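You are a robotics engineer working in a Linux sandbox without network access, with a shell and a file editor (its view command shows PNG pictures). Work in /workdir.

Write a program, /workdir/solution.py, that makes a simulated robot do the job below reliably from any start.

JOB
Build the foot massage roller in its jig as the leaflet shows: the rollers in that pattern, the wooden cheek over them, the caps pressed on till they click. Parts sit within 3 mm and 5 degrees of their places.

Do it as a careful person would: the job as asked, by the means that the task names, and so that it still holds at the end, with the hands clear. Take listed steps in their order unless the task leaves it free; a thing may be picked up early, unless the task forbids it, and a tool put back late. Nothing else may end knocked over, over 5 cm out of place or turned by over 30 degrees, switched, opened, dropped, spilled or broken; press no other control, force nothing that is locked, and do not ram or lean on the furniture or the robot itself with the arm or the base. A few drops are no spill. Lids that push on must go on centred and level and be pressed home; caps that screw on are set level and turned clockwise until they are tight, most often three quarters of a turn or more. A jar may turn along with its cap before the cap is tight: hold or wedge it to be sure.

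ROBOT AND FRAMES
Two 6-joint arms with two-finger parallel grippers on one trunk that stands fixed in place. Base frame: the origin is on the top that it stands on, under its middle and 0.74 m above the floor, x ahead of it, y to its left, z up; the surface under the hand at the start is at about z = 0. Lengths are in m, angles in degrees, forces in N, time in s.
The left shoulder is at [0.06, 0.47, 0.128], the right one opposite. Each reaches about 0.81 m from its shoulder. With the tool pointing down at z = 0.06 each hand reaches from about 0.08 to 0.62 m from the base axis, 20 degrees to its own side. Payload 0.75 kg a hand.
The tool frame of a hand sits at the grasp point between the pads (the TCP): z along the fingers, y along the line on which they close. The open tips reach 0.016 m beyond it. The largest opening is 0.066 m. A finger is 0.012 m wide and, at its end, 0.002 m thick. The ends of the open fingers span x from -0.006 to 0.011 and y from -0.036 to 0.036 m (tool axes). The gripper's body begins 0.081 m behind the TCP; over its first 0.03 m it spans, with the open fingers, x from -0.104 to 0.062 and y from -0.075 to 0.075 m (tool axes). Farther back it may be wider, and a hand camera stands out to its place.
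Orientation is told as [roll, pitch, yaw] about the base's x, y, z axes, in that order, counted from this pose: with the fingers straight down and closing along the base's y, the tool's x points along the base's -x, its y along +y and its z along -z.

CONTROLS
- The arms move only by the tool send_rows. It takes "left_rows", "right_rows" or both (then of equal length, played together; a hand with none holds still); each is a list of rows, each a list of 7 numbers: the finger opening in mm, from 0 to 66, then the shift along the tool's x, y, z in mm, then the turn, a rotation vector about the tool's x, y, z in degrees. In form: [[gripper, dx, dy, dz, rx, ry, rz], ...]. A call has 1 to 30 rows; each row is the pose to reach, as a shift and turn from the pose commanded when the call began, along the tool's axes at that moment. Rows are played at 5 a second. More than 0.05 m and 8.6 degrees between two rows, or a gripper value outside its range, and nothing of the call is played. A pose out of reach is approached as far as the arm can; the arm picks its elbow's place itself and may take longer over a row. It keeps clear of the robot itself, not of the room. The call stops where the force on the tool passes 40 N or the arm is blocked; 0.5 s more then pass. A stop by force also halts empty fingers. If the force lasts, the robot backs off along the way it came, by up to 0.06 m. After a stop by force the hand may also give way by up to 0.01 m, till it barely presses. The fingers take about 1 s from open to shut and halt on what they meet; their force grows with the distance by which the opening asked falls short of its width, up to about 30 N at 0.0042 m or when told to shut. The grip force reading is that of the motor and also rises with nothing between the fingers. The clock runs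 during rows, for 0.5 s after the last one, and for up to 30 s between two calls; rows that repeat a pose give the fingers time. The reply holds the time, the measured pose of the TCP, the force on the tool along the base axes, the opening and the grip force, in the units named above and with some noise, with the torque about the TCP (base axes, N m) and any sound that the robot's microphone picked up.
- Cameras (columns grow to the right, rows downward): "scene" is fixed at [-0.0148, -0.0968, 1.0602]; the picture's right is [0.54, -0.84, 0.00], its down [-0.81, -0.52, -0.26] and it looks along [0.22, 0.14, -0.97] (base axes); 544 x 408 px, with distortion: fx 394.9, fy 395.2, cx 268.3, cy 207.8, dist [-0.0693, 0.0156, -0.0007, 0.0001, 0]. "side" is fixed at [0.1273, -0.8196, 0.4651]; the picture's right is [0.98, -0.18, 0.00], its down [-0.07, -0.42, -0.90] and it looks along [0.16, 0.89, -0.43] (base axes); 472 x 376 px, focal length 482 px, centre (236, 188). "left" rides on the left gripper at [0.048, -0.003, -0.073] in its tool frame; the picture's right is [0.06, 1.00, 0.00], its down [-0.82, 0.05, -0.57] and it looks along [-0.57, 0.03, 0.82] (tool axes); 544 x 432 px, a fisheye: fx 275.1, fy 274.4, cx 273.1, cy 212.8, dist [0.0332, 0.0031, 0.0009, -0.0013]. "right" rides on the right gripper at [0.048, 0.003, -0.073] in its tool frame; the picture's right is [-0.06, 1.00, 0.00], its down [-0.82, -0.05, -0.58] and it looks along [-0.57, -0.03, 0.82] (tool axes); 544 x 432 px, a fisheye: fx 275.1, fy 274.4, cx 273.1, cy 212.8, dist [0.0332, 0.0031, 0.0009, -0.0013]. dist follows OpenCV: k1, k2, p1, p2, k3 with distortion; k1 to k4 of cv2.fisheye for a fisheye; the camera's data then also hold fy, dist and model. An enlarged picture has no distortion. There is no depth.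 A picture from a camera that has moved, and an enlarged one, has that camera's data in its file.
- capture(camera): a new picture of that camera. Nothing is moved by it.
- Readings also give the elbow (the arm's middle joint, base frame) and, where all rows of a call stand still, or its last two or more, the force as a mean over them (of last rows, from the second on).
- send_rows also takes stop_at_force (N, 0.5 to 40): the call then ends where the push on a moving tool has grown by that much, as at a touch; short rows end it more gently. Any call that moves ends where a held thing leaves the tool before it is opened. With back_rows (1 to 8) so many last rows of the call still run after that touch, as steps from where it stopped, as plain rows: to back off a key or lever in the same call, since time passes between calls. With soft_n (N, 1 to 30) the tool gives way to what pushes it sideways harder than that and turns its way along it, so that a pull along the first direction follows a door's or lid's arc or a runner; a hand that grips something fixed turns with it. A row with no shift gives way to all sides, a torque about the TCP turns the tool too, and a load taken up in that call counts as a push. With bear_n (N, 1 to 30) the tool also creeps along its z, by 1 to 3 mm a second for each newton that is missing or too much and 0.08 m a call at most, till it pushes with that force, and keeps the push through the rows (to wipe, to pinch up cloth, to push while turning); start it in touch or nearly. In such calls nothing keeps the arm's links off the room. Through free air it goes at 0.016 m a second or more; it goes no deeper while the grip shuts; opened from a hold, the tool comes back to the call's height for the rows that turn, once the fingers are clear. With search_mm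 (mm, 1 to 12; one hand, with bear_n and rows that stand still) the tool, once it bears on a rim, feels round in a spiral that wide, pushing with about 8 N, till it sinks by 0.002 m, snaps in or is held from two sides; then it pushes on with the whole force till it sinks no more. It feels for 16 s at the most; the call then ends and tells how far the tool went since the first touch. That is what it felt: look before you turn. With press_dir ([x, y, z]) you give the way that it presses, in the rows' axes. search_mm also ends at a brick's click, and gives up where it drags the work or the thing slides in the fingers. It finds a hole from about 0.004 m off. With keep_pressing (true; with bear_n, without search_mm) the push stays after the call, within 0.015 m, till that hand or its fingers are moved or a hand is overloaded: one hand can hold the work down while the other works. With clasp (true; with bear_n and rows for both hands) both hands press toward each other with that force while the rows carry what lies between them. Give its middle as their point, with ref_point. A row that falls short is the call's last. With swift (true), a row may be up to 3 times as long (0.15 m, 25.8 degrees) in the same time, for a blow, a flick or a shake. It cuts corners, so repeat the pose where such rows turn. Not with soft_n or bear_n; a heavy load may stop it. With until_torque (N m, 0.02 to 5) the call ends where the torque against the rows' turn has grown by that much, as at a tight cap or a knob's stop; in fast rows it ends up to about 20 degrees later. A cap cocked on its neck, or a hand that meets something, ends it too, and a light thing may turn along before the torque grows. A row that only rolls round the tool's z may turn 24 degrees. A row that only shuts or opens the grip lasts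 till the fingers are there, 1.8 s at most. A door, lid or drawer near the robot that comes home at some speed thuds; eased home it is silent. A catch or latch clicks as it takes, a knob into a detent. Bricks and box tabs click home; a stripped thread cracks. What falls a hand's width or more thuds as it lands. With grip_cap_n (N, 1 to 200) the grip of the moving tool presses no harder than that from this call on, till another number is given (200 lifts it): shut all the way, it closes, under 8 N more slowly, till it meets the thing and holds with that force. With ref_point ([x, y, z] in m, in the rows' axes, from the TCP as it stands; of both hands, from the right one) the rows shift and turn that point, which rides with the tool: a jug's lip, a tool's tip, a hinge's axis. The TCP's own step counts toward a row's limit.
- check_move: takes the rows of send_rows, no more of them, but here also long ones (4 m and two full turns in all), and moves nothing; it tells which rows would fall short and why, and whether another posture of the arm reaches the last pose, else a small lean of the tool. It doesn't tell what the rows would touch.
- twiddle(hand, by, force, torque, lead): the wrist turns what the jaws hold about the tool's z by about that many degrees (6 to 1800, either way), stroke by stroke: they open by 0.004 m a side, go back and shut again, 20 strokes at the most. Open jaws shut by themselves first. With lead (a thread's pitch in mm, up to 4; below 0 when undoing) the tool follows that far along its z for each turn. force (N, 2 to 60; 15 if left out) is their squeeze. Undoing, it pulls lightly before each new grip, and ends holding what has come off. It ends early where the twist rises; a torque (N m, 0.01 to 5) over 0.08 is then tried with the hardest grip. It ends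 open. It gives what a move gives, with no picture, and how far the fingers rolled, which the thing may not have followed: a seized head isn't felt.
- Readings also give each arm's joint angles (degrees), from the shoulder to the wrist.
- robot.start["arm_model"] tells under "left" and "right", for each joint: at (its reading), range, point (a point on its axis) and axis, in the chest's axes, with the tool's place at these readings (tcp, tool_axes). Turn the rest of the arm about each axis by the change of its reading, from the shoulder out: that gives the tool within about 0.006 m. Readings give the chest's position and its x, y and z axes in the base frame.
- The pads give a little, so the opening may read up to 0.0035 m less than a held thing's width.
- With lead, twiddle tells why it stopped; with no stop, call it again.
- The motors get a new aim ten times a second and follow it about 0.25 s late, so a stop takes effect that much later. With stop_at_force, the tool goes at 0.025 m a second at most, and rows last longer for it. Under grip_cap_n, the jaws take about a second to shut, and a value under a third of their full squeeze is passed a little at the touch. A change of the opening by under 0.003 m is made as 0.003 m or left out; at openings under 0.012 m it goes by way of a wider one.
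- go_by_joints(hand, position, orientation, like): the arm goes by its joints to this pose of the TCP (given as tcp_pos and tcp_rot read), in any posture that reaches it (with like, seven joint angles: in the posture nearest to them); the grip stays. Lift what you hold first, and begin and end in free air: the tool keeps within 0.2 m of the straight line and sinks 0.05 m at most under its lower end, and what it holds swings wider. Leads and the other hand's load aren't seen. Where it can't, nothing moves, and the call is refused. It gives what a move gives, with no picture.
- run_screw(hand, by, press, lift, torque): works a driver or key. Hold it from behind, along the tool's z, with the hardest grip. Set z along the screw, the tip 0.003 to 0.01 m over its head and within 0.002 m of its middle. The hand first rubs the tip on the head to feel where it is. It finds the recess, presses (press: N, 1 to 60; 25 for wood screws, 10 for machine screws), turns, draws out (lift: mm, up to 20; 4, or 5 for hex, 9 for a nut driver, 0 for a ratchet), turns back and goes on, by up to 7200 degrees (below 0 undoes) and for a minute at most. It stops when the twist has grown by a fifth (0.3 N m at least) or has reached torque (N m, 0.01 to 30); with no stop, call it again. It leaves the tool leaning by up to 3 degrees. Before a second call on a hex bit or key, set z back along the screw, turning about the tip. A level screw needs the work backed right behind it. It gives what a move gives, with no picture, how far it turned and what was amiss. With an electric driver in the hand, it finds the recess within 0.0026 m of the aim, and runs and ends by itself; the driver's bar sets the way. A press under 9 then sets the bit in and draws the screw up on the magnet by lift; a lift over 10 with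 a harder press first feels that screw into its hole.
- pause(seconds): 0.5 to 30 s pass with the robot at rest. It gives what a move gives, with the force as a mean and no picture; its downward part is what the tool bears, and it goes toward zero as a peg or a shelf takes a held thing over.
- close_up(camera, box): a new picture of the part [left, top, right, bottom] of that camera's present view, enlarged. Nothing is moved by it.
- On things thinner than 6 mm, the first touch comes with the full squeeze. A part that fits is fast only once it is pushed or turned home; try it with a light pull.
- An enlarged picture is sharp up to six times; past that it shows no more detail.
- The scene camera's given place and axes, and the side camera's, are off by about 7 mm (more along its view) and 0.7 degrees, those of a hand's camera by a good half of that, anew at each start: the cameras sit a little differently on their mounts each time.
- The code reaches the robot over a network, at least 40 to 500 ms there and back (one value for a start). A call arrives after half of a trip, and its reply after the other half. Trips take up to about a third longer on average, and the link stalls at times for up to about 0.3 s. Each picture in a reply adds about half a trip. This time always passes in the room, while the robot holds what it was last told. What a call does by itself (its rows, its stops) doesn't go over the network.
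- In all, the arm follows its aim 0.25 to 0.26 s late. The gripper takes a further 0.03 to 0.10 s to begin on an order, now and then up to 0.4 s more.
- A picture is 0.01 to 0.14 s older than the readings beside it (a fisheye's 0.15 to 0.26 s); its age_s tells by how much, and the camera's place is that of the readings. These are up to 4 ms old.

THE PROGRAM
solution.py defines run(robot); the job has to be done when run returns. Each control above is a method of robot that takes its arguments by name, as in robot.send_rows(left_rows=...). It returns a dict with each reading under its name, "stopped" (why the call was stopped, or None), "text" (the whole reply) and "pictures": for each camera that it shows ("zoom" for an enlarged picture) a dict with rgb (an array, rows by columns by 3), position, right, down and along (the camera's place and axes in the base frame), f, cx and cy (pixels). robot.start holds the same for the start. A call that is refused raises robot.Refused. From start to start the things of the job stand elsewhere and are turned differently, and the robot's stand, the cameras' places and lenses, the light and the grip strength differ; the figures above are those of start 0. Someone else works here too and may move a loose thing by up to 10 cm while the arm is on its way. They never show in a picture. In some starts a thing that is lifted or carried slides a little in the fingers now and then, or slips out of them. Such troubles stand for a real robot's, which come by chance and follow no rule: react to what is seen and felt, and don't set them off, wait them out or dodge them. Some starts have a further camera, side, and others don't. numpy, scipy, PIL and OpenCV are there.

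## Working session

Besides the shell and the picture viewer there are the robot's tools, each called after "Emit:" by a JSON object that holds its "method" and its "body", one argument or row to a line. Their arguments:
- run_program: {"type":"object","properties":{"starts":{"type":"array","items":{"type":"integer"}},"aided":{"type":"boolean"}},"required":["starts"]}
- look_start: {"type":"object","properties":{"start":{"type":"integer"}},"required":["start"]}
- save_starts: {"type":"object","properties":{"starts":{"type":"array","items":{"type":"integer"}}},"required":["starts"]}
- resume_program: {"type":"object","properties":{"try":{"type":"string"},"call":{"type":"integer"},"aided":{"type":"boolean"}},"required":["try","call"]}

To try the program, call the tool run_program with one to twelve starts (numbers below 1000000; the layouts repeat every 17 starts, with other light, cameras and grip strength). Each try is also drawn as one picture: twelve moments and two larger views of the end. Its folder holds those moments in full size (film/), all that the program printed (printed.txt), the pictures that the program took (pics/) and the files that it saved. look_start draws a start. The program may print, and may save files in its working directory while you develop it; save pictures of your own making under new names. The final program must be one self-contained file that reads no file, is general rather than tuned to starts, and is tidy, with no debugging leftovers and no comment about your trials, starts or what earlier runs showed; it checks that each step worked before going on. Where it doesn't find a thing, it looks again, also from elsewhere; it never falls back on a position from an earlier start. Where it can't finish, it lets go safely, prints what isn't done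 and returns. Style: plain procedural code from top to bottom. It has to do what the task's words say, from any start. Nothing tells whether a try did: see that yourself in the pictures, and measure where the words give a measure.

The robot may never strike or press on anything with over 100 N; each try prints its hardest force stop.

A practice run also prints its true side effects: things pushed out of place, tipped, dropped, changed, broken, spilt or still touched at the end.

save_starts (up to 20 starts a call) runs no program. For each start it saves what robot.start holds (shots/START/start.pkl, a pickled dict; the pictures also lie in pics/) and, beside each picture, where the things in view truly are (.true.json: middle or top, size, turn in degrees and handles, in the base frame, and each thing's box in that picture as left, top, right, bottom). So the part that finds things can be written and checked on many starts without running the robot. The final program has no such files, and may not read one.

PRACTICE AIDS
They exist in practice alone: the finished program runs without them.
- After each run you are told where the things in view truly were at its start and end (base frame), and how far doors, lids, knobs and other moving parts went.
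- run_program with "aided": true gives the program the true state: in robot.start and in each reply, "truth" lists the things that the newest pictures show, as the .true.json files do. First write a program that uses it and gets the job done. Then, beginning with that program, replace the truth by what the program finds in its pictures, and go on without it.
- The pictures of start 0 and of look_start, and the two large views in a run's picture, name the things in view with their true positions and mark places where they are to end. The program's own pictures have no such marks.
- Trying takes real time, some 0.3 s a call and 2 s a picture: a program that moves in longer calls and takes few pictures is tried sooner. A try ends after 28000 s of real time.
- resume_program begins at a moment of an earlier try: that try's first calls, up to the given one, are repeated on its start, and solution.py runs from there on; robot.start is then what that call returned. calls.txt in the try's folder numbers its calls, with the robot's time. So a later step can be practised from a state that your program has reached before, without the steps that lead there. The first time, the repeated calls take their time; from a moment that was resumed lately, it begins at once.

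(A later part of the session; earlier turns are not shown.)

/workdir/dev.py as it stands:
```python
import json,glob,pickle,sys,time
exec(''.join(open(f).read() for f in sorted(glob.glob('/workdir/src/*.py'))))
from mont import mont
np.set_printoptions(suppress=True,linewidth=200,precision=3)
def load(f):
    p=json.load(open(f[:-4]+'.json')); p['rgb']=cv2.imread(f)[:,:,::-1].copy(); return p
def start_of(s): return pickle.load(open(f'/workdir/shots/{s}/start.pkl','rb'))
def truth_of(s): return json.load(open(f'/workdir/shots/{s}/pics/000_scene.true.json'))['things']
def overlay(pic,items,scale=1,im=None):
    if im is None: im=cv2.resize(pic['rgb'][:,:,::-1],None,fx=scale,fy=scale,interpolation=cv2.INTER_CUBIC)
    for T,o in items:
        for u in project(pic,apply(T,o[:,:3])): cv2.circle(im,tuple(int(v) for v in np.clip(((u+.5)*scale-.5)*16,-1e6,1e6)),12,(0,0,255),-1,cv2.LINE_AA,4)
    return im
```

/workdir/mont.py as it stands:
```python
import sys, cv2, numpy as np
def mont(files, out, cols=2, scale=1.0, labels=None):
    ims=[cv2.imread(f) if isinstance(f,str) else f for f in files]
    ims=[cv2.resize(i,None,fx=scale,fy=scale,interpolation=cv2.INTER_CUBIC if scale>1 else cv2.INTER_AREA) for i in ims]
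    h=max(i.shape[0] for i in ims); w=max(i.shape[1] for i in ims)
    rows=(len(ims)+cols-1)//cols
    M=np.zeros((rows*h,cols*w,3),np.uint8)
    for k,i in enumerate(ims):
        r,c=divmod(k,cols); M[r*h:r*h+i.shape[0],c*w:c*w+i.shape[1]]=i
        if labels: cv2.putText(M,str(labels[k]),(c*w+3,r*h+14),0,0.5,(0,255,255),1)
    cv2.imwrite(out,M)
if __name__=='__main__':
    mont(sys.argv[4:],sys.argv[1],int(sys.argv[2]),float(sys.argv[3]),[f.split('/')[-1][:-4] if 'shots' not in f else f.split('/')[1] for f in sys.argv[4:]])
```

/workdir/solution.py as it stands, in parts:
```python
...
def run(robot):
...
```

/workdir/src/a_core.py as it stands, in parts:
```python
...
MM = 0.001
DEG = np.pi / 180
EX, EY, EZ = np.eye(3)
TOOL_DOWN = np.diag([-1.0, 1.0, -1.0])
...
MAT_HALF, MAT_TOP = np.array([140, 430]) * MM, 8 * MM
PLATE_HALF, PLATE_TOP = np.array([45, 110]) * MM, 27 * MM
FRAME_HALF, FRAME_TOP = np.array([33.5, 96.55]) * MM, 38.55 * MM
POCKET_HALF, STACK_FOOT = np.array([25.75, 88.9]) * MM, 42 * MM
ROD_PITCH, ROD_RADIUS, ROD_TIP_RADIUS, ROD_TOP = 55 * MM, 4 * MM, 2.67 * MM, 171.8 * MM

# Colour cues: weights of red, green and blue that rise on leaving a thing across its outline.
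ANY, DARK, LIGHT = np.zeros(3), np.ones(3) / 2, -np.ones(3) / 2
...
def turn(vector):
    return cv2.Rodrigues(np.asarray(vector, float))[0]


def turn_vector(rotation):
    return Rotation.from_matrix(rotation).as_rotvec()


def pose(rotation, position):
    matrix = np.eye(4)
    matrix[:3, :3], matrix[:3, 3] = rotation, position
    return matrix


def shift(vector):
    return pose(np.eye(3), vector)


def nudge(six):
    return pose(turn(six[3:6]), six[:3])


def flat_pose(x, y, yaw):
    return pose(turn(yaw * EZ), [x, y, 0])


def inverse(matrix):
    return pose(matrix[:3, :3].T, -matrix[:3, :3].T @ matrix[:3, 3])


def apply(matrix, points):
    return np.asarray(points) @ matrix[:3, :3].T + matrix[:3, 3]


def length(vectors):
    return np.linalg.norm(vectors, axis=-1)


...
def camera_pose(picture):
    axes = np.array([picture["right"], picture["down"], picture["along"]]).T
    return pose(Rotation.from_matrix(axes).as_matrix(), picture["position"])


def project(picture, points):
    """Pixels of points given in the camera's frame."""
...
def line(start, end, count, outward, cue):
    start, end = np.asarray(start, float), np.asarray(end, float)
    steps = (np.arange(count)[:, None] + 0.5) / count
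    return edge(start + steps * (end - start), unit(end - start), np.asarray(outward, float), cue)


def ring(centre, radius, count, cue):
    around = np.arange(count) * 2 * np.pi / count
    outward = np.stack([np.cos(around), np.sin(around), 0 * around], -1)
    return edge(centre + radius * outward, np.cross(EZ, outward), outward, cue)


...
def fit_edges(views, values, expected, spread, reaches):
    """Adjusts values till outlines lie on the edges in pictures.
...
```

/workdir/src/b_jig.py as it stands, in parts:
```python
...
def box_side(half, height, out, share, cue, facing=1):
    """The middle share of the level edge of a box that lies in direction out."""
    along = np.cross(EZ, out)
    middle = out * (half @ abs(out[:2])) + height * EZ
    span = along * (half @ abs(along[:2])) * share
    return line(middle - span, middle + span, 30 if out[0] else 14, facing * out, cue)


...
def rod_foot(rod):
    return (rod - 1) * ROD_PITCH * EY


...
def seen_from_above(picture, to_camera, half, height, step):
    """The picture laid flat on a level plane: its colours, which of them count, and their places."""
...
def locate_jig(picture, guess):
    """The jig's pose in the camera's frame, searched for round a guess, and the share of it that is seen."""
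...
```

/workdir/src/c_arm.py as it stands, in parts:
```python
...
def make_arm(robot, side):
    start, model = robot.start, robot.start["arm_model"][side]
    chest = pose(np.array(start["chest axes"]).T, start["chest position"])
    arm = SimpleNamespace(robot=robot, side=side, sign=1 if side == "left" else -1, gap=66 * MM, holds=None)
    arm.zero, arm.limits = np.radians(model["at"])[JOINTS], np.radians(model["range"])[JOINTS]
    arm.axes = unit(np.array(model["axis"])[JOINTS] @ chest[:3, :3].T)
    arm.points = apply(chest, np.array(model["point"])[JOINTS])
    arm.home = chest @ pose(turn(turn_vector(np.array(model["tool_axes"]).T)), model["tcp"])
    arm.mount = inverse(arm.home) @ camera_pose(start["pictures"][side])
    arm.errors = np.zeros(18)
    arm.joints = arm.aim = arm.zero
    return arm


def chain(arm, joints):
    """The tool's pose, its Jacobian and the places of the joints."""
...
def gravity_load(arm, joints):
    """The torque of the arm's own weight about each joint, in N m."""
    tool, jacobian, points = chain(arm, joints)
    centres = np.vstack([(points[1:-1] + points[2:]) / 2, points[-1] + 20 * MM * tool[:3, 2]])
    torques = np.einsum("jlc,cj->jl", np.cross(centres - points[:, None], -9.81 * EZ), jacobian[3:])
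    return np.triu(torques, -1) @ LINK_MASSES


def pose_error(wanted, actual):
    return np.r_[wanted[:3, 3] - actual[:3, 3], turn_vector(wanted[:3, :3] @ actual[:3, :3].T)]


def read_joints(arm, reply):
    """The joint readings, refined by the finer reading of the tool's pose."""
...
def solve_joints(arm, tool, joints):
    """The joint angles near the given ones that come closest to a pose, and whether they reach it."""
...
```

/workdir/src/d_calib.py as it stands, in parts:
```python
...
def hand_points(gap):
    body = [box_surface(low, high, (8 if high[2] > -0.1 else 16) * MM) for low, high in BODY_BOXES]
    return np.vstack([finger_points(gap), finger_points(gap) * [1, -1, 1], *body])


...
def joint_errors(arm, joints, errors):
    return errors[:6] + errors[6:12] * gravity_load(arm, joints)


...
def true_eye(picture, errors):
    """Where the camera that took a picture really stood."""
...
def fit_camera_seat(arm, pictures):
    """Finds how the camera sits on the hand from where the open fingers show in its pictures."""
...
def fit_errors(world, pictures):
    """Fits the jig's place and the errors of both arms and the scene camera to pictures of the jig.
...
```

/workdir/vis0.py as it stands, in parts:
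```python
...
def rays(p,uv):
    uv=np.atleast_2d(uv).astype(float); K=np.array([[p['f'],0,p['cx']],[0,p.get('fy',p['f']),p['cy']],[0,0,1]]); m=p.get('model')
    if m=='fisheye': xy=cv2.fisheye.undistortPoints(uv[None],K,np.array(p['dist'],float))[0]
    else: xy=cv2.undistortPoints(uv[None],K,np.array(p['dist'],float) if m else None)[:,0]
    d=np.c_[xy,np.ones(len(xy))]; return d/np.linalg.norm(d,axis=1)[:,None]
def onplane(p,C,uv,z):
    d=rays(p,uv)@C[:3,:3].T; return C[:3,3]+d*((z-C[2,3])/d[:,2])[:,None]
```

```bash
cd /workdir
cat >> src/b_jig.py <<'EOF'


def leaflet_outline(_):
    """The sheet's border and the dark cheek that is printed on it."""
    rows = []
    for centre, half, cue in (([LEAFLET_HALF[0], 0, 0], LEAFLET_HALF, LIGHT), (*PRINTED_CHEEK, DARK)):
        for out in (EX, -EX, EY, -EY):
            rows.append(box_side(half, 0, out, 0.8, cue))
            rows[-1][:, :3] += centre
    return np.vstack(rows)


def leaflet_pose(jig, values):
    return jig @ flat_pose(*values) @ pose(turn(-LEAFLET_LEAN * EY), 6 * MM * EZ)


def locate_leaflet(world, pictures):
    views = [(picture, lambda values, eye=picture["eye"]: inverse(eye) @ leaflet_pose(world.jig, values),
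              leaflet_outline) for picture in pictures]
    fits = [fit_edges(views, LEAFLET_PLACE + [x, y, yaw], LEAFLET_PLACE, [20 * MM, 20 * MM, 5 * DEG], [16, 10, 6, 3, 2])
            for x in (-15 * MM, 15 * MM) for y in (-15 * MM, 15 * MM) for yaw in (-4 * DEG, 4 * DEG)]
    world.leaflet = leaflet_pose(world.jig, max(fits, key=lambda fit: sum(fit[1]))[0])
EOF
python3 - <<'EOF'
s=open('/workdir/src/a_core.py').read()
s=s.replace('''# Colour cues''','''# The leaflet stands behind the jig. Its frame has its origin in the middle of its foot and x up the sheet.
LEAFLET_PLACE, LEAFLET_LEAN, LEAFLET_HALF = np.array([180 * MM, 0, 0]), 60 * DEG, np.array([150, 210]) * MM
PRINTED_CHEEK = np.array([44.5, -103, 0]) * MM, np.array([25.5, 92]) * MM

# Colour cues''')
s=s.replace('''def inverse(matrix):''','''def tool_turn(yaw, lean):
    """The tool pointing down, turned by yaw, with its body leant toward its camera's side."""
    return turn(yaw * EZ) @ turn(-lean * EY) @ TOOL_DOWN


def inverse(matrix):''')
open('/workdir/src/a_core.py','w').write(s)
EOF
cat > src/e_parts.py <<'EOF'

# ---------------------------------------------------------------- the parts

def lathe(profile, mirrored=True):
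    """Points on a turned shape, from pairs of radius and height in mm."""
    profile = profile + [(radius, -z) for radius, z in profile if mirrored and z]
    return np.vstack([ring(z * MM * EZ, radius * MM, 48, ANY)[:, :3] for radius, z in profile])


def slab(half, profile):
    """Points on a plate whose corners are those of a turned shape, set half apart."""
    points = lathe(profile)
    return points + np.sign(points + 1e-9) * [*half, 0]


def shape(points, width, face, bores, cue):
    return SimpleNamespace(points=points, width=width * MM, half=points.max(0), face=face * MM, bores=bores,
                           cue=np.array(cue, float))


CHEEK_CORNER = 12 * MM
CHEEK_CORE = np.array([25 * MM, 88 * MM]) - CHEEK_CORNER
SHAPES = {
    "wood": shape(lathe([(14, 13), (17, 10)]), 34, 14, [1], [-1.5, 0, 1.5]),
    "orange": shape(lathe([(13.5, 13), (15.5, 8.5), (16.6, 4.3), (17, 0)]), 34, 13.5, [1], [-1, 0, 1]),
    "teal": shape(lathe([(15, 13), (16.5, 11.2)]), 34, 15, [1], [1, -1, 0]),
    "cheek": shape(slab(CHEEK_CORE, [(11, 7), (12, 5.5)]), 50, 0, [0, 1, 2], [-0.7, 0.3, 1.3]),
    "cap": shape(lathe([(7.5, 8), (9.3, 7.2), (10, 5.5), (10, -8)], mirrored=False), 20, 0, [], DARK),
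}
EOF
cat > src/f_room.py <<'EOF'

# ---------------------------------------------------------------- what the hands must keep clear of

def block(frame, centre, half, radius=0.0):
    """A box, widened round its z axis by a radius: a cylinder where it has no width of its own."""
    return inverse(frame @ shift(centre)), np.array(half, float), radius


def post(frame, foot, radius, top):
    return block(frame, foot + top / 2 * EZ, [0, 0, top / 2], radius)


def part_block(kind, place):
    half = SHAPES[kind].half
    if kind == "cheek":
        return block(place, np.zeros(3), [*CHEEK_CORE, half[2]], CHEEK_CORNER)
    return block(place, np.zeros(3), [0, 0, half[2]], SHAPES[kind].width / 2)


def obstacles(world, but=()):
    """Blocks for everything that stands on the table, except the things in but."""
    blocks = [block(world.jig, PLATE_TOP / 2 * EZ, [*PLATE_HALF, PLATE_TOP / 2]),
              block(world.jig, STACK_FOOT / 2 * EZ, [*FRAME_HALF, STACK_FOOT / 2]),
              block(world.leaflet, [LEAFLET_HALF[0], 0, -70 * MM], [*LEAFLET_HALF + 3 * MM, 75 * MM]),
              post(np.eye(4), np.zeros(3), 35 * MM, 1.0)]
    blocks += [post(world.jig, rod_foot(rod), ROD_RADIUS, ROD_TOP) for rod in range(3)]
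    blocks += [post(np.eye(4), arm.points[0] * [1, 1, 0], 80 * MM, 0.15) for arm in world.arms]
    return blocks + [part_block(part.kind, part.pose) for part in world.parts + world.built
                     if not any(part is other for other in but)]


def ground(world, points):
    """The height of the mat or the table under each point."""
    over_mat = (abs(apply(inverse(world.jig), points)[..., :2]) < MAT_HALF + 2 * MM).all(-1)
    return np.where(over_mat, MAT_TOP, 0.0)


def clearance(points, blocks):
    """How near the points come to any of the blocks, up to 5 cm."""
    middle, nearest = points.mean(0), 50 * MM
    spread = length(points - middle).max()
    for to_block, half, radius in blocks:
        if length(np.maximum(abs(apply(to_block, middle)) - half, 0)) < spread + radius + nearest:
            beyond = abs(apply(to_block, points)) - half
            nearest = min(nearest, np.maximum(length(np.maximum(beyond[:, :2], 0)) - radius, beyond[:, 2]).min())
    return nearest
EOF
cat > src/g_move.py <<'EOF'

# ---------------------------------------------------------------- moving

def reach(arm, tool):
    """The joint readings at which the tool truly has this pose, and whether the arm gets there with ease."""
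    offset = tool[:3, 3] - 0.2 * tool[:3, 2] - arm.points[0]
    bearing = np.arctan2(offset[1], offset[0])
    roll = (np.arctan2(-tool[0, 1], tool[1, 1]) - bearing + np.pi) % (2 * np.pi) - np.pi
    guess = np.array([bearing * arm.axes[0, 2], 0, 90 * DEG, 0, 85 * DEG, roll * np.sign(arm.axes[5, 2])])
    joints, reached = solve_joints(arm, tool, guess)
    joints = joints - joint_errors(arm, joints, arm.errors)
    inside = (abs(joints - arm.limits.mean(1)) < np.ptp(arm.limits, axis=1) / 2 - 4 * DEG).all()
    return joints, reached and inside and joints[2] > 30 * DEG and joints[4] > 12 * DEG


def motor_aim(arm, joints, direction):
    """What to command so that soft joints, moving in these directions against friction, stop at these angles."""
    load = gravity_load(arm, joints)
    sag = np.array([0, 0.145, 0.2, 0.3, 0.4, 0]) * load
    friction = np.array([0.17, 0.17 + 0.06 * abs(load[1]), 0.38, 0.14, 0.17, 0.18])
    return joints + (direction * friction - sag) * DEG + arm.trim


def take_reading(arm, reply):
    arm.joints, arm.reply = read_joints(arm, reply), reply
    return reply


def play(arm, aims, **options):
    """Commands a list of joint angles, a row each. Returns whether they were played to the end."""
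    poses = [chain(arm, arm.aim)[0]]
    for before, after in zip([arm.aim, *aims], aims):
        change = pose_error(chain(arm, after)[0], poses[-1])
        count = int(max(length(change[:3]) / (45 * MM), length(change[3:]) / (7.8 * DEG))) + 1
        poses += [chain(arm, joints)[0] for joints in np.linspace(before, after, count + 1)[1:]]
    for first in range(0, len(poses) - 1, 22):
        steps = [inverse(poses[first]) @ later for later in poses[first + 1:first + 23]]
        rows = [[0 if arm.holds else arm.gap / MM, *step[:3, 3] / MM, *turn_vector(step[:3, :3]) / DEG] for step in steps]
        reply = take_reading(arm, arm.robot.send_rows(**{arm.side + "_rows": np.array(rows).tolist()}, **options))
        if reply["stopped"] or "out of reach" in reply["text"]:
            note("STOP", reply["stopped"], reply["text"][:200] if not reply["stopped"] else "")  # DEV
            arm.aim, arm.adrift = motor_aim(arm, arm.joints, 0), True
            return False
    arm.aim = aims[-1]
    return True


def follow(arm, path):
    """Moves through a list of joint readings, leading each joint by its friction."""
    path = np.array([arm.joints, *path])
    directions = np.clip((path - path[np.maximum(np.arange(len(path)) - 3, 0)]) / (0.15 * DEG), -1, 1)
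    return play(arm, [motor_aim(arm, joints, direction) for joints, direction in zip(path[1:], directions[1:])])


def eased(count):
    return (1 - np.cos(np.arange(1, count + 1) * np.pi / count)) / 2


def joint_leg(arm, start, end):
    change = pose_error(chain(arm, end)[0], chain(arm, start)[0])
    count = int(max(length(change[:3]) / (28 * MM), abs(end - start).max() / (5 * DEG))) + 2
    return [start + share * (end - start) for share in eased(count)]


def glide(arm, tool, stride=12 * MM):
    """Moves the tool to a pose along a straight line."""
    start = true_tool(arm, arm.joints)
    change = pose_error(tool, start)
    count = int(max(length(change[:3]) / stride, length(change[3:]) / (4 * DEG))) + 2
    return follow(arm, [reach(arm, pose(turn(share * change[3:]) @ start[:3, :3], start[:3, 3] + share * change[:3]))[0]
                        for share in eased(count)])


def settle(arm, tool, level=0.8 * MM, upright=1.5 * MM):
    """Corrects the tool's pose by the readings. The wrist, whose steps are finer, does the last of it."""
    goal = reach(arm, tool)[0]
    for attempt in range(9):
        miss = pose_error(tool, true_tool(arm, arm.joints))
        if length(miss[:2]) < level and abs(miss[2]) < upright and length(miss[3:]) < 1.2 * DEG:
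            note("settled", attempt, miss[:3] / MM, length(miss[3:]) / DEG)  # DEV
            return True
        change = goal - arm.joints
        change[0] *= abs(change[0]) > 0.2 * DEG
        change[1:3] *= abs(miss[2]) > upright or abs(change[1:3]).max() > 0.4 * DEG
        sway = chain(arm, arm.joints)[1][:2]
        left_over = sway @ (goal - arm.joints - change)
        change[3:5] += np.linalg.solve(sway[:, 3:5].T @ sway[:, 3:5] + 0.001 * np.eye(2), sway[:, 3:5].T @ left_over)
        wanted = arm.joints + change
        if not follow(arm, [wanted, wanted]):
            return False
        arm.trim = np.clip(arm.trim + 0.4 * (wanted - arm.joints), -0.6 * DEG, 0.6 * DEG)
    note("not settled", miss[:3] / MM, length(miss[3:]) / DEG)  # DEV
    return False


def moving_points(arm):
    """The hand and what it holds, in the tool's frame."""
    if not arm.holds:
        return hand_points(arm.gap)
    return np.vstack([hand_points(arm.gap), apply(arm.holds.pose, SHAPES[arm.holds.kind].points)])


def travel(world, arm, tool):
    """Takes the tool to a pose: up, across at the lowest height that is clear, and down."""
    blocks, points, routes = obstacles(world), moving_points(arm), []
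    start, goal = true_tool(arm, arm.joints), reach(arm, tool)[0]
    ends = [(end[:3, 3], clearance(apply(end, points), blocks)) for end in (start, tool)]
    for height in (0.1, 0.16, 0.21, 0.25, 0.3):
        corners = [reach(arm, shift((height - end[2, 3]) * EZ) @ end)[0] for end in (start, tool)
                   if end[2, 3] < height - 5 * MM]
        corners = [arm.joints, *corners, goal]
        path = [joints for a, b in zip(corners, corners[1:]) for joints in joint_leg(arm, a, b)]
        lack = 0
        for place in (true_tool(arm, joints) for joints in path):
            wanted = min([20 * MM] + [free - 2 * MM + 0.2 * length(place[:3, 3] - end) for end, free in ends])
            lack += max(0, wanted - clearance(apply(place, points), blocks))
        routes.append((lack + 0.02 * height, path))
        if lack == 0:
            break
    arrived = follow(arm, min(routes, key=lambda route: route[0])[1])
    if arm.adrift and arrived:
        retake_command(arm)
    return arrived


def retake_command(arm):
    """After a stop the commanded pose is unknown; an absolute move sets it anew."""
    tool = chain(arm, arm.aim)[0]
    orientation = Rotation.from_matrix(tool[:3, :3] @ TOOL_DOWN).as_euler("xyz", degrees=True)
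    try:
        take_reading(arm, arm.robot.go_by_joints(hand=arm.side, position=tool[:3, 3].tolist(),
                                                 orientation=orientation.tolist()))
        arm.adrift = False
    except arm.robot.Refused:
        pass


def park(world, arm):
    home = pose(tool_turn(0, 0), arm.points[0] * [1, 1, 0] + [0.2, 0, 0.25])
    if length(true_tool(arm, arm.joints)[:3, 3] - home[:3, 3]) > 40 * MM:
        travel(world, arm, home)


def take_turn(world, arm):
    """Gets the other arm out of this one's way."""
    for other in world.arms:
        if other is not arm:
            park(world, other)


def look(arm, spot=None, radius=0.0):
    """A picture by the hand's camera once the arm is at rest; with a spot, enlarged round it."""
    take_reading(arm, arm.robot.pause(seconds=0.5))
    if spot is None:
        picture = dict(arm.robot.capture(camera=arm.side)["pictures"][arm.side])
    else:
        whole = arm.robot.start["pictures"][arm.side]
        seen = apply(inverse(true_tool(arm, arm.joints) @ arm.mount @ nudge(arm.errors[12:])), spot)
        size = np.array(whole["rgb"].shape[1::-1])
        half = np.clip(whole["f"] * radius / length(seen), 45, 200)
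        centre = np.clip(project(whole, seen), half, size - half)
        box = np.round([*centre - half, *centre + half]).astype(int).tolist()
        picture = dict(arm.robot.close_up(camera=arm.side, box=box)["pictures"]["zoom"])
    picture.update(camera=arm.side, arm=arm, joints=arm.joints, told=camera_pose(picture))
    picture["eye"] = true_eye(picture, arm.errors)
    keep(picture)  # DEV
    return picture
EOF
sed -i 's/    arm.errors = np.zeros(18)/    arm.errors, arm.trim, arm.adrift = np.zeros(18), np.zeros(6), True/' src/c_arm.py
cat > src/h_survey.py <<'EOF'

# ---------------------------------------------------------------- getting to know the table

# Views of the jig for the right arm: the tool's x, y, z from the jig in mm, its yaw and lean in degrees.
JIG_VIEWS = [(-25, -300, 200, 90, 0), (-20, -110, 215, 130, 0), (-15, -100, 210, 90, 0), (-15, -75, 215, 70, 22),
             (-25, -105, 215, 0, 0), (-110, -160, 215, 55, -14), (-135, -150, 160, 40, 0)]


def calibrate(world):
    """Finds the jig, the leaflet and the arms' errors. Returns the hands' pictures, or None without a jig."""
    for attempt in range(3):
        scene = dict(world.robot.capture(camera="scene")["pictures"]["scene"])
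        scene.update(camera="scene", arm=None, told=camera_pose(scene))
        seen, share = locate_jig(scene, inverse(scene["told"]) @ flat_pose(0.28, 0, 0))
        world.jig = flat_pose(*(scene["told"] @ seen)[:2, 3], turn_vector((scene["told"] @ seen)[:3, :3])[2])
        world.leaflet = leaflet_pose(world.jig, LEAFLET_PLACE)
        pictures = []
        for arm in world.arms:
            take_turn(world, arm)
            own = []
            for x, y, z, yaw, lean in JIG_VIEWS:
                travel(world, arm, world.jig @ pose(tool_turn(-arm.sign * yaw * DEG, lean * DEG),
                                                    np.array([x, -arm.sign * y, z]) * MM))
                own.append(look(arm))
            fit_camera_seat(arm, own)
            pictures += own
        shares = fit_errors(world, [scene, *pictures])
        note("jig", world.jig[:2, 3] / MM, turn_vector(world.jig[:3, :3])[2] / DEG, np.array(shares))  # DEV
        scene["eye"] = true_eye(scene, world.scene_errors)
        for picture in pictures:
            picture["eye"] = true_eye(picture, picture["arm"].errors)
        locate_leaflet(world, [scene, *pictures])
        return pictures


def view_pose(arm, spot, distance, yaw):
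    """A pose in reach from which the camera sees a spot clear of the fingers."""
    for lean in np.array([0, 12, -12, 24, -24, 36, 48]) * DEG:
        rotation = tool_turn(yaw, lean)
        tool = pose(rotation, spot - rotation @ (arm.mount[:3, 3] + distance * turn(-7 * DEG * EY) @ EZ))
        if reach(arm, tool)[1]:
            break
    return tool
EOF
cat > src/z_dev.py <<'EOF'

import pickle as _pickle, time as _time, traceback as _tb
_LOG, _PICS, _STATE = [], [], {}
def note(*a):
    t = _STATE.get("t", 0)
    s = "%6.1f " % t + " ".join(np.array2string(x, precision=2, suppress_small=True, max_line_width=200) if isinstance(x, np.ndarray) else ("%.2f" % x if isinstance(x, float) else str(x)) for x in a)
    if _STATE: open("log.txt", "a").write(s + "\n")
    else: print(s)
def keep(picture):
    _PICS.append(picture); picture["call"] = len(_LOG); note("pic", len(_LOG))
class _Robot:
    def __init__(s, robot): s.r = robot; s.start = robot.start; s.Refused = robot.Refused
    def __getattr__(s, n):
        def f(**k):
            r = getattr(s.r, n)(**k); _LOG.append((n, k, {a: b for a, b in r.items() if a != "pictures"}))
            _STATE["t"] = r.get("t", _STATE.get("t", 0))
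            for l in r["text"].split("\n"):
                if any(w in l for w in ("click", "thud", "sound", "heard", "crack")): note("SOUND", l)
            return r
        return f
def _dev_run(job, robot):
    _STATE["t"] = 0; t0 = _time.time()
    try: job(_Robot(robot))
    except Exception: print(_tb.format_exc()[-1200:])
    print("sim %.0f s, real %.0f s, cpu %.0f s, calls %d, pics %d" % (_STATE["t"], _time.time() - t0, _time.process_time(), len(_LOG), len(_PICS)))
    w = _STATE.get("world")
    if w:
        w.robot = None
        for a in w.arms: a.robot = None; a.reply = None
    _pickle.dump((w, [{k: v for k, v in p.items() if k not in ("rgb", "blurred", "hidden")} for p in _PICS], _LOG), open("state.pkl", "wb"))
EOF
cat > build.py <<'EOF'
import sys,glob,re
mode=sys.argv[1]
src=''.join(open(f).read() for f in sorted(glob.glob('/workdir/src/*.py')) if mode!='final' or '/z_' not in f)
if mode=='final': src=''.join(l for l in src.splitlines(True) if not l.rstrip().endswith('# DEV'))
elif mode=='dev': src+='\n_job = run\ndef run(robot): _dev_run(_job, robot)\n'
else: src+=open(mode).read()+'\ndef run(robot): _dev_run(experiment, robot)\n'
compile(src,'solution.py','exec'); open('/workdir/solution.py','w').write(src); print(len(src.splitlines()),'lines')
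EOF
cat > exp.py <<'EOF'
def experiment(robot):
    world = SimpleNamespace(robot=robot, arms=[make_arm(robot, side) for side in ("left", "right")], parts=[], built=[],
                            jig=flat_pose(.28, 0, 0))
    _STATE["world"] = world
    world.leaflet = leaflet_pose(world.jig, LEAFLET_PLACE)
    for arm in world.arms: park(world, arm)
    calibrate(world)
    for arm in world.arms[::-1]:
        take_turn(world, arm)
        for x, y, yaw in ((.03, .25, 0), (.18, .3, 0), (.33, .3, 0), (.48, .3, 0), (.33, .1, -60), (.33, .45, -60), (.15, .15, -90)):
            travel(world, arm, view_pose(arm, np.array([x, y * arm.sign, .02]), .35, yaw * DEG * arm.sign)); look(arm)
        for rod in (0, 1):
            T = world.jig @ pose(tool_turn(-arm.sign * 80 * DEG, 22 * DEG), rod_foot(1 + arm.sign * (1 - rod)) + 0.205 * EZ)
            travel(world, arm, T); settle(arm, T)
EOF
python3 build.py exp.py; python3 - <<'EOF'
import sys; sys.path.insert(0,'/workdir')
from dev import *
class R: pass
R.start=start_of(0)
for h in('left','right'):
    a=make_arm(R,h); print(a.axes[0],a.axes[5])
    for T in(a.home,pose(tool_turn(-a.sign*80*DEG,.4),[.3,0,.2]),pose(tool_turn(a.sign*80*DEG,.7),[.1,a.sign*.2,.02]),pose(tool_turn(0,0),[.2,a.sign*.45,.02])):
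        t=time.time(); q,ok=reach(a,T); print(np.degrees(q),ok,round(time.time()-t,4))
print(len(hand_points(.066)))
EOF
```

```text
837 lines
[ 0.  0. -1.] [ 0.008 -0.013  1.   ]
[50.06   4.84  79.861 -0.13  96.199 49.66 ] True 0.0013
[ 60.051  19.004  72.573   8.27   67.013 -21.767] True 0.0014
[ 87.461  24.199 108.749  -8.027  86.475 170.805] True 0.0016
[  8.041 -26.191 158.957   0.012  47.288   8.009] True 0.0017
[0. 0. 1.] [-0.01  -0.012 -1.   ]
[ 53.3   25.2   50.41   0.07 105.29  52.97] True 0.0015
[ 60.093  19.094  72.407   8.274  67.075 -21.77 ] True 0.0013
[ 87.464  24.213 108.684  -8.066  86.51  170.766] True 0.0015
[  8.189 -26.056 158.863   0.009  47.23    8.105] True 0.0017
2042
```

Emit:
{"method": "run_program", "body": {
  "starts": [2,4]
}}

```text
start 2: the program ran to its end; ended at 177 s after 100 calls; force stops 0; side effects: none; picture: runs/007_start2/film.png
truly, at the start (base frame, m): ridged wooden roller middle [0.26, 0.125, 0.021], turned -19.0 degrees; orange barrel roller middle [0.469, -0.404, 0.016], turned 109.0 degrees; ridged wooden roller middle [0.179, -0.205, 0.021], turned -92.0 degrees; teal fluted roller middle [0.5, 0.236, 0.013], turned 143.0 degrees; ridged wooden roller middle [0.115, -0.263, 0.013], turned -16.0 degrees; teal fluted roller middle [0.331, 0.14, 0.021], turned -12.0 degrees; teal fluted roller middle [0.324, -0.326, 0.021], turned 39.0 degrees; ridged wooden roller middle [0.39, 0.187, 0.021], turned 165.0 degrees; teal fluted roller middle [0.134, -0.114, 0.013], turned -15.0 degrees; ridged wooden roller middle [0.221, -0.128, 0.021], turned 166.0 degrees; orange barrel roller middle [0.043, 0.21, 0.013], turned -14.0 degrees; ridged wooden roller middle [0.375, -0.406, 0.021],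 turned -5.0 degrees; dark wooden cheek middle [0.258, 0.333, 0.015], turned -16.0 degrees; black end cap middle [0.291, -0.379, 0.016], turned 54.0 degrees; black end cap middle [0.408, -0.479, 0.016], turned 103.0 degrees; black end cap middle [0.252, -0.284, 0.016], turned -74.0 degrees
truly, at the end (base frame, m): ridged wooden roller middle [0.26, 0.125, 0.021], turned -19.0 degrees; orange barrel roller middle [0.469, -0.404, 0.016], turned 109.0 degrees; ridged wooden roller middle [0.179, -0.205, 0.021], turned -92.0 degrees; teal fluted roller middle [0.5, 0.236, 0.013], turned 143.0 degrees; ridged wooden roller middle [0.115, -0.263, 0.013], turned -16.0 degrees; teal fluted roller middle [0.331, 0.14, 0.021], turned -12.0 degrees; teal fluted roller middle [0.324, -0.326, 0.021], turned 39.0 degrees; ridged wooden roller middle [0.39, 0.187, 0.021], turned 165.0 degrees; teal fluted roller middle [0.134, -0.114, 0.013], turned -15.0 degrees; ridged wooden roller middle [0.221, -0.128, 0.021], turned 166.0 degrees; orange barrel roller middle [0.043, 0.21, 0.013], turned -14.0 degrees; ridged wooden roller middle [0.375, -0.406, 0.021], turned -5.0 degrees; dark wooden cheek middle [0.258, 0.333, 0.015], turned -16.0 degrees; black end cap middle [0.291, -0.379, 0.016], turned 54.0 degrees; black end cap middle [0.408, -0.479, 0.016], turned 103.0 degrees; black end cap middle [0.252, -0.284, 0.016], turned -74.0 degrees
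sim 177 s, real 249 s, cpu 11 s, calls 100, pics 28

start 4: the program ran to its end; ended at 155 s after 106 calls; force stops 0; side effects: none; picture: runs/007_start4/film.png
truly, at the start (base frame, m): ridged wooden roller middle [0.226, 0.264, 0.021], turned 129.0 degrees; orange barrel roller middle [0.144, -0.297, 0.021], turned 152.0 degrees; ridged wooden roller middle [0.132, 0.025, 0.021], turned 147.0 degrees; teal fluted roller middle [0.305, 0.479, 0.021], turned 20.0 degrees; ridged wooden roller middle [0.355, -0.28, 0.021], turned 88.0 degrees; teal fluted roller middle [0.162, 0.107, 0.021], turned 38.0 degrees; teal fluted roller middle [0.344, -0.004, 0.021], turned 10.0 degrees; ridged wooden roller middle [0.041, 0.184, 0.013], turned -92.0 degrees; teal fluted roller middle [0.363, -0.332, 0.021], turned 170.0 degrees; ridged wooden roller middle [0.336, -0.09, 0.021], turned -30.0 degrees; orange barrel roller middle [0.019, 0.335, 0.013], turned 62.0 degrees; ridged wooden roller middle [0.33, 0.157, 0.021], turned -93.0 degrees; dark wooden cheek middle [0.4, 0.379, 0.015], turned -159.0 degrees; black end cap middle [0.408, -0.217, 0.01], turned 105.0 degrees; black end cap middle [0.312, -0.262, 0.016], turned 13.0 degrees; black end cap middle [0.06, -0.194, 0.008], turned 47.0 degrees
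truly, at the end (base frame, m): ridged wooden roller middle [0.226, 0.264, 0.021], turned 129.0 degrees; orange barrel roller middle [0.144, -0.297, 0.021], turned 152.0 degrees; ridged wooden roller middle [0.132, 0.025, 0.021], turned 147.0 degrees; teal fluted roller middle [0.305, 0.479, 0.021], turned 20.0 degrees; ridged wooden roller middle [0.355, -0.28, 0.021], turned 88.0 degrees; teal fluted roller middle [0.162, 0.107, 0.021], turned 38.0 degrees; teal fluted roller middle [0.344, -0.004, 0.021], turned 10.0 degrees; ridged wooden roller middle [0.041, 0.184, 0.013], turned -92.0 degrees; teal fluted roller middle [0.363, -0.332, 0.021], turned 170.0 degrees; ridged wooden roller middle [0.336, -0.09, 0.021], turned -30.0 degrees; orange barrel roller middle [0.019, 0.335, 0.013], turned 62.0 degrees; ridged wooden roller middle [0.33, 0.157, 0.021], turned -93.0 degrees; dark wooden cheek middle [0.4, 0.379, 0.015], turned -159.0 degrees; black end cap middle [0.408, -0.217, 0.01], turned 105.0 degrees; black end cap middle [0.312, -0.262, 0.016], turned 13.0 degrees; black end cap middle [0.06, -0.194, 0.008], turned 47.0 degrees
sim 155 s, real 237 s, cpu 10 s, calls 106, pics 28
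```

```bash
cd /workdir; grep -v pic runs/007_start2/log.txt; grep -v pic runs/007_start4/log.txt; grep pic runs/007_start4/log.txt | tr '\n' ' '; python3 mont.py v/a.png 5 0.55 $(ls runs/007_start2/pics/*.png | grep -v 000_ | tail -n 14)
```

```text
  80.3 jig [300.95 -71.61] -0.72 [0.84 0.72 0.84 0.71 0.69 0.69 0.71 0.65 0.74 0.91 0.73 0.82 0.68 0.77 0.63]
 128.0 settled 2 [ 0.06 -0.42 -0.57] 0.30
 130.8 settled 1 [ 0.32 -0.06 -0.97] 0.27
 174.2 settled 1 [-0.04  0.63 -1.37] 0.19
 177.3 settled 1 [-0.28  0.62 -1.12] 0.39
  66.0 jig [256.55  81.69] 0.03 [0.84 0.79 0.81 0.72 0.67 0.7  0.85 0.77 0.75 0.86 0.81 0.79 0.73 0.7  0.74]
  87.7 STOP stopped in row 8 (right hand): the arm was blocked (forearm on something outside); the commanded pose is now the measured one 
  90.0 STOP stopped in row 3 (right hand): the arm was blocked (forearm on something outside); the commanded pose is now the measured one 
 107.0 settled 3 [-0.59 -0.44 -1.44] 0.70
 108.8 settled 0 [-0.06  0.52 -1.48] 0.19
 130.2 STOP stopped in row 8 (left hand): the arm was blocked (forearm on something outside); the commanded pose is now the measured one 
 152.6 settled 4 [-0.58  0.31 -0.84] 0.25
 154.7 settled 1 [-0.07 -0.42 -0.73] 0.49
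  11.0 pic 8   14.3 pic 11   18.1 pic 14   21.0 pic 17   25.9 pic 20   30.0 pic 23   33.0 pic 26   43.0 pic 30   47.1 pic 33   50.6 pic 36   54.0 pic 39   58.7 pic 42   62.8 pic 45   66.0 pic 48   78.3 pic 51   82.1 pic 54   85.2 pic 57   88.8 pic 60   91.0 pic 63   97.0 pic 67  101.7 pic 70  120.8 pic 80  124.6 pic 83  127.7 pic 86  131.2 pic 89  136.7 pic 93  141.3 pic 96  146.0 pic 99 
```

View /workdir/v/a.png

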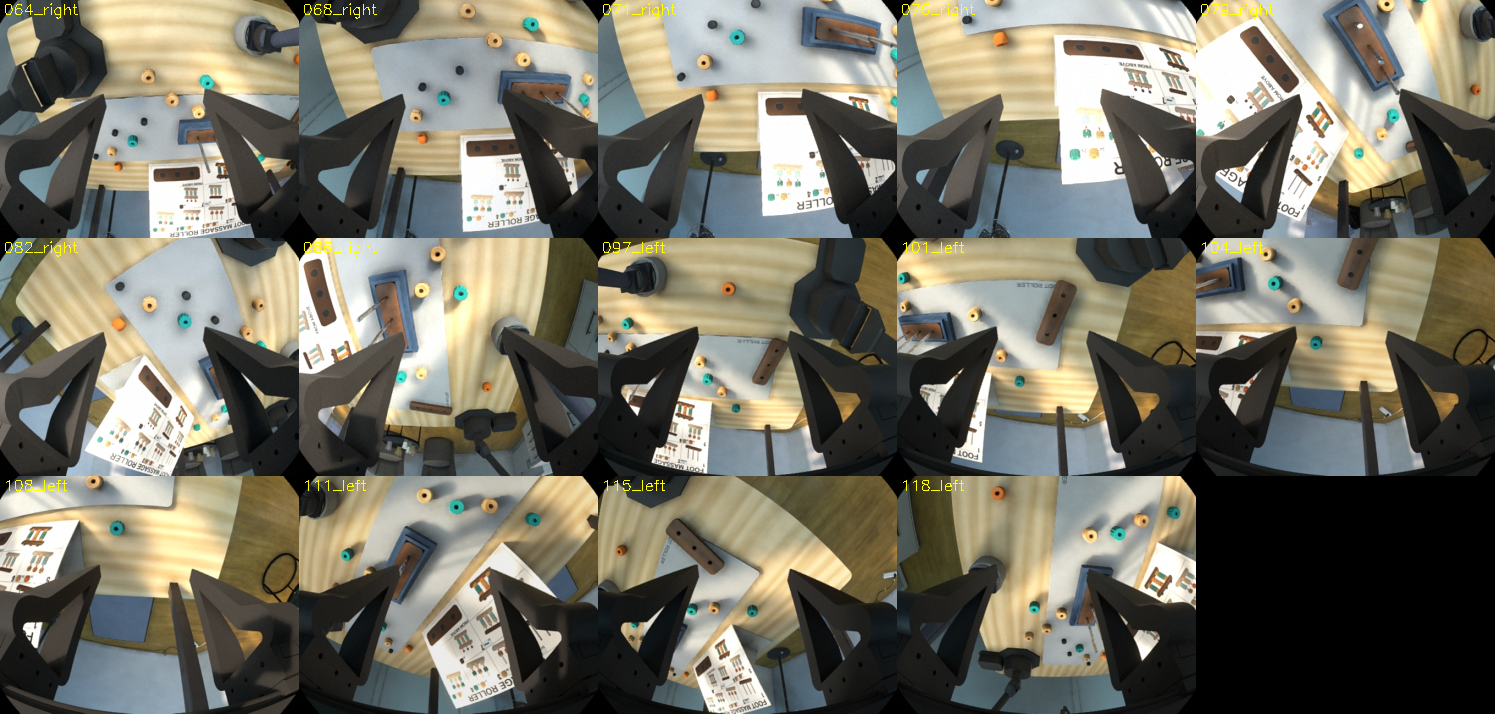

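```bash
cd /workdir; ls shots/*/pics/000_side.png | tr '\n' ' '; python3 mont.py v/a.png 4 0.8 shots/{2,4,5,7,8,12,14,16}/pics/000_scene.png; python3 - <<'EOF'
import sys; sys.path.insert(0,'/workdir')
from dev import *
w,P,L=pickle.load(open('runs/007_start4/state.pkl','rb'))
for n,k,r in L:
    if r['stopped']:
        for a in w.arms:
            if a.side+'_rows' in k: q=read_joints(a,r); print(np.degrees(q),chain(a,q)[2][2:],r[a.side+'_tcp_pos'],r[a.side+'_wrist_force'])
w,P,L=pickle.load(open('runs/007_start2/state.pkl','rb'))
for p in P[17],P[24]: print(chain(p['arm'],p['joints'])[2][2:])
EOF
```

```text
shots/0/pics/000_side.png shots/1/pics/000_side.png shots/10/pics/000_side.png shots/11/pics/000_side.png shots/12/pics/000_side.png shots/13/pics/000_side.png shots/14/pics/000_side.png shots/15/pics/000_side.png shots/16/pics/000_side.png shots/2/pics/000_side.png shots/3/pics/000_side.png shots/4/pics/000_side.png shots/5/pics/000_side.png shots/6/pics/000_side.png shots/7/pics/000_side.png shots/8/pics/000_side.png shots/9/pics/000_side.png [ 24.163  12.938  57.427   1.002 111.383  24.839] [[ 0.174 -0.419  0.407]
 [ 0.346 -0.342  0.474]
 [ 0.432 -0.303  0.508]
 [ 0.428 -0.303  0.403]] [0.4253, -0.3027, 0.3081] [-3.8, -2.0, -2.9]
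[ 24.216  12.964  57.376   0.983 111.502  23.113] [[ 0.174 -0.419  0.407]
 [ 0.346 -0.342  0.474]
 [ 0.432 -0.303  0.508]
 [ 0.428 -0.303  0.403]] [0.425, -0.3026, 0.3083] [-7.5, -3.5, -5.1]
[ 23.905  13.053  56.786   4.535 111.794  23.983] [[0.175 0.419 0.407]
 [0.347 0.343 0.476]
 [0.433 0.305 0.51 ]
 [0.427 0.299 0.406]] [0.4213, 0.2937, 0.311] [-7.0, 2.6, -5.3]
[[ 0.228 -0.398  0.373]
 [ 0.396 -0.326  0.454]
 [ 0.48  -0.29   0.494]
 [ 0.485 -0.293  0.39 ]]
[[0.23  0.402 0.373]
 [0.401 0.334 0.454]
 [0.486 0.301 0.494]
 [0.484 0.305 0.389]]
```

View /workdir/runs/007_start4/film.png

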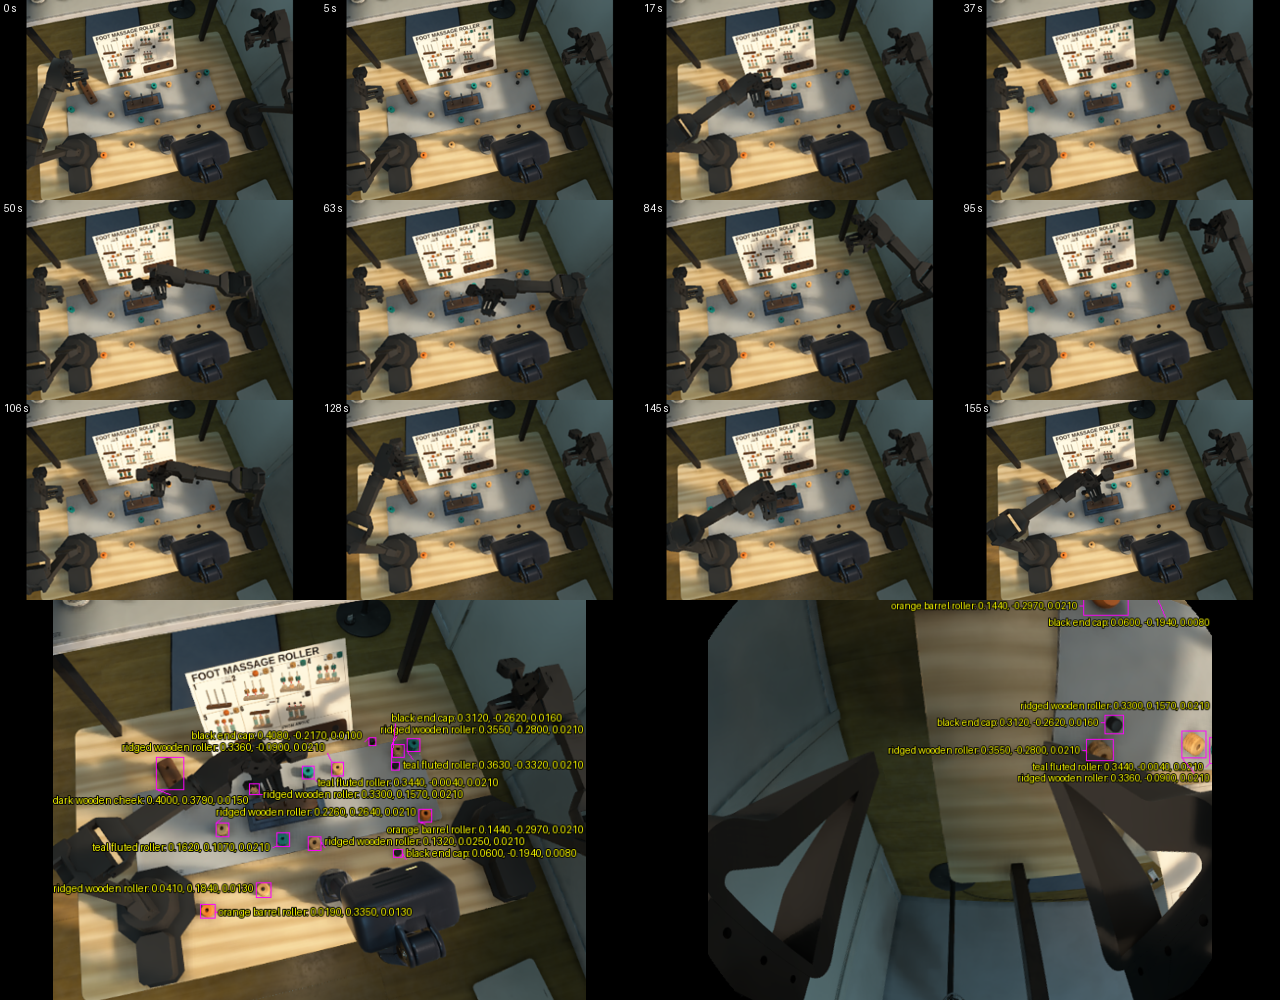

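View /workdir/v/a.png

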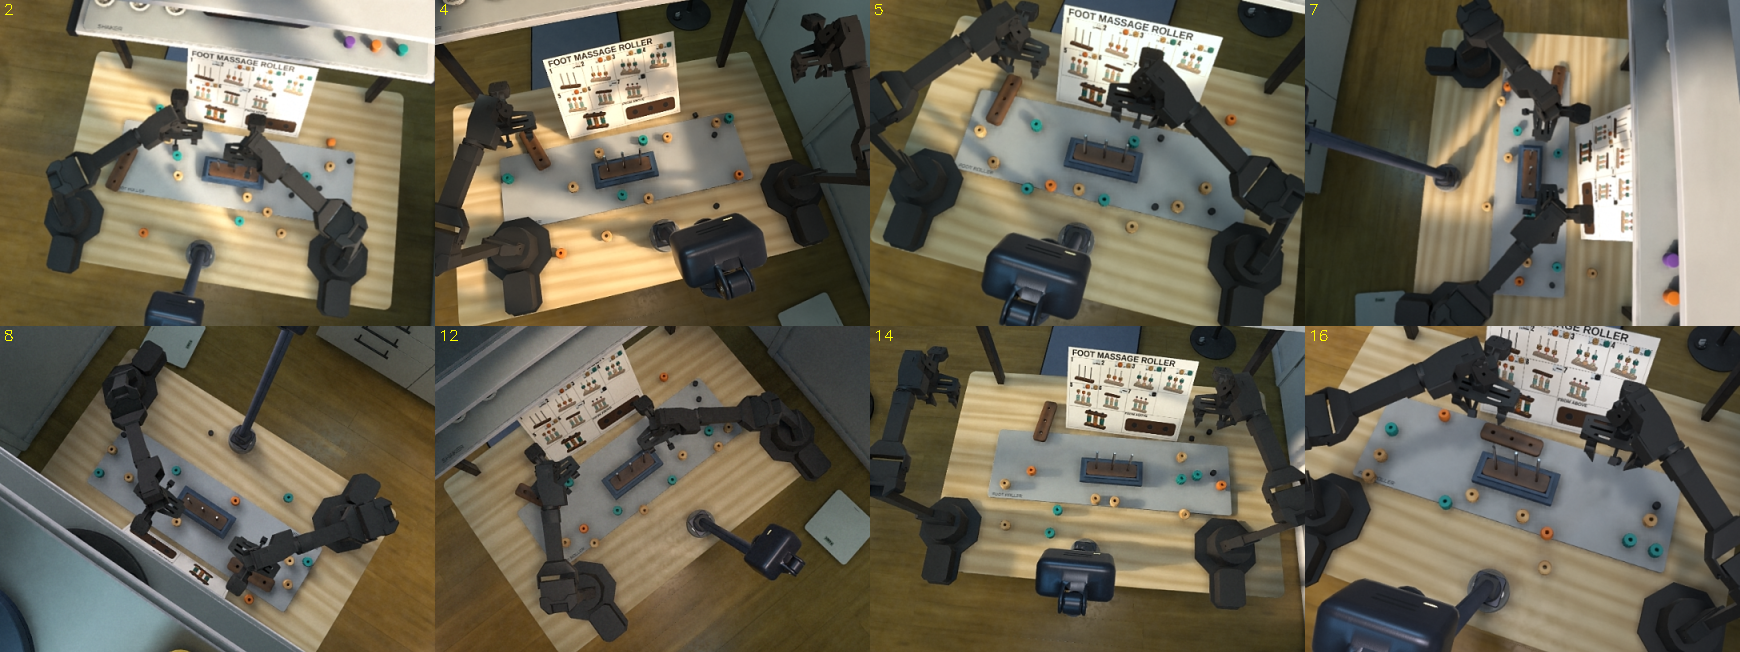

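```bash
cd /workdir; cat > t18.py <<'EOF'
from dev import *
import vis0
S=pickle.load(open('scene.pkl','rb'))
A=[];b=[]
for s,uv in((2,(250,38)),(4,(600-435,14)),(7,(1633-1305,150)),(8,(150,520-326)),(12,(560-435,385-326))):
    p=load(f'shots/{s}/pics/000_scene.png'); C,W=S[s]; d=C[:3,:3]@vis0.rays(p,np.array(uv)/.8)[0]; o=C[:3,3]-[W[0,3],0,0]
    print(s,o,[round(o[0]+d[0]*(z-o[2])/d[2],3) for z in(.4,.45,.5,.55,.6)])
p=load('shots/2/pics/000_scene.png'); C,W=S[2]
for uv in((140,58),(368,101)): print('post',vis0.onplane(p,C,np.array(uv)/.8,0)-W[:3,3])
for uv in((97,52),(405,90),(388,310)): print('corner',vis0.onplane(p,C,np.array(uv)/.8,0)-W[:3,3])
w,P,L=pickle.load(open('runs/007_start2/state.pkl','rb')); FS=[f for f in sorted(glob.glob('runs/007_start2/pics/*.png')) if '/000_' not in f and 'scene' not in f]
ims=[]
for i in(14,21,20,27):
    p=load(FS[i]); c,v,pl=seen_from_above(p,inverse(P[i]['eye'])@shift([.06,0,0]),(.22,.62),0.01,.002)
    im=c.astype(np.uint8)[:,:,::-1].copy()*v[...,None]
    for y,r in((.47,.1),(-.47,.1),(0,.04)): cv2.circle(im,(int((.22-(.06 if y==0 else 0))/.002),int((y+.62)/.002)),int(r/.002),(0,0,255))
    ims.append(f'v/c{i}.png'); cv2.imwrite(ims[-1],im)
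mont(ims,'v/a.png',4,1.3)
EOF
python3 t18.py
```

```text
2 [-0.308 -0.059  1.457] [np.float64(0.311), np.float64(0.281), np.float64(0.252), np.float64(0.223), np.float64(0.194)]
4 [-0.394  0.094  1.08 ] [np.float64(0.312), np.float64(0.26), np.float64(0.208), np.float64(0.156), np.float64(0.104)]
7 [-0.031 -0.149  1.109] [np.float64(0.242), np.float64(0.223), np.float64(0.204), np.float64(0.184), np.float64(0.165)]
8 [0.079 0.138 1.441] [np.float64(0.117), np.float64(0.115), np.float64(0.113), np.float64(0.111), np.float64(0.11)]
12 [-0.268  0.203  1.506] [np.float64(0.255), np.float64(0.231), np.float64(0.207), np.float64(0.184), np.float64(0.16)]
post [[0.396 0.423 0.012]]
post [[ 0.353 -0.466  0.012]]
corner [[0.398 0.596 0.012]]
corner [[ 0.421 -0.606  0.012]]
corner [[-0.393 -0.592  0.012]]
```

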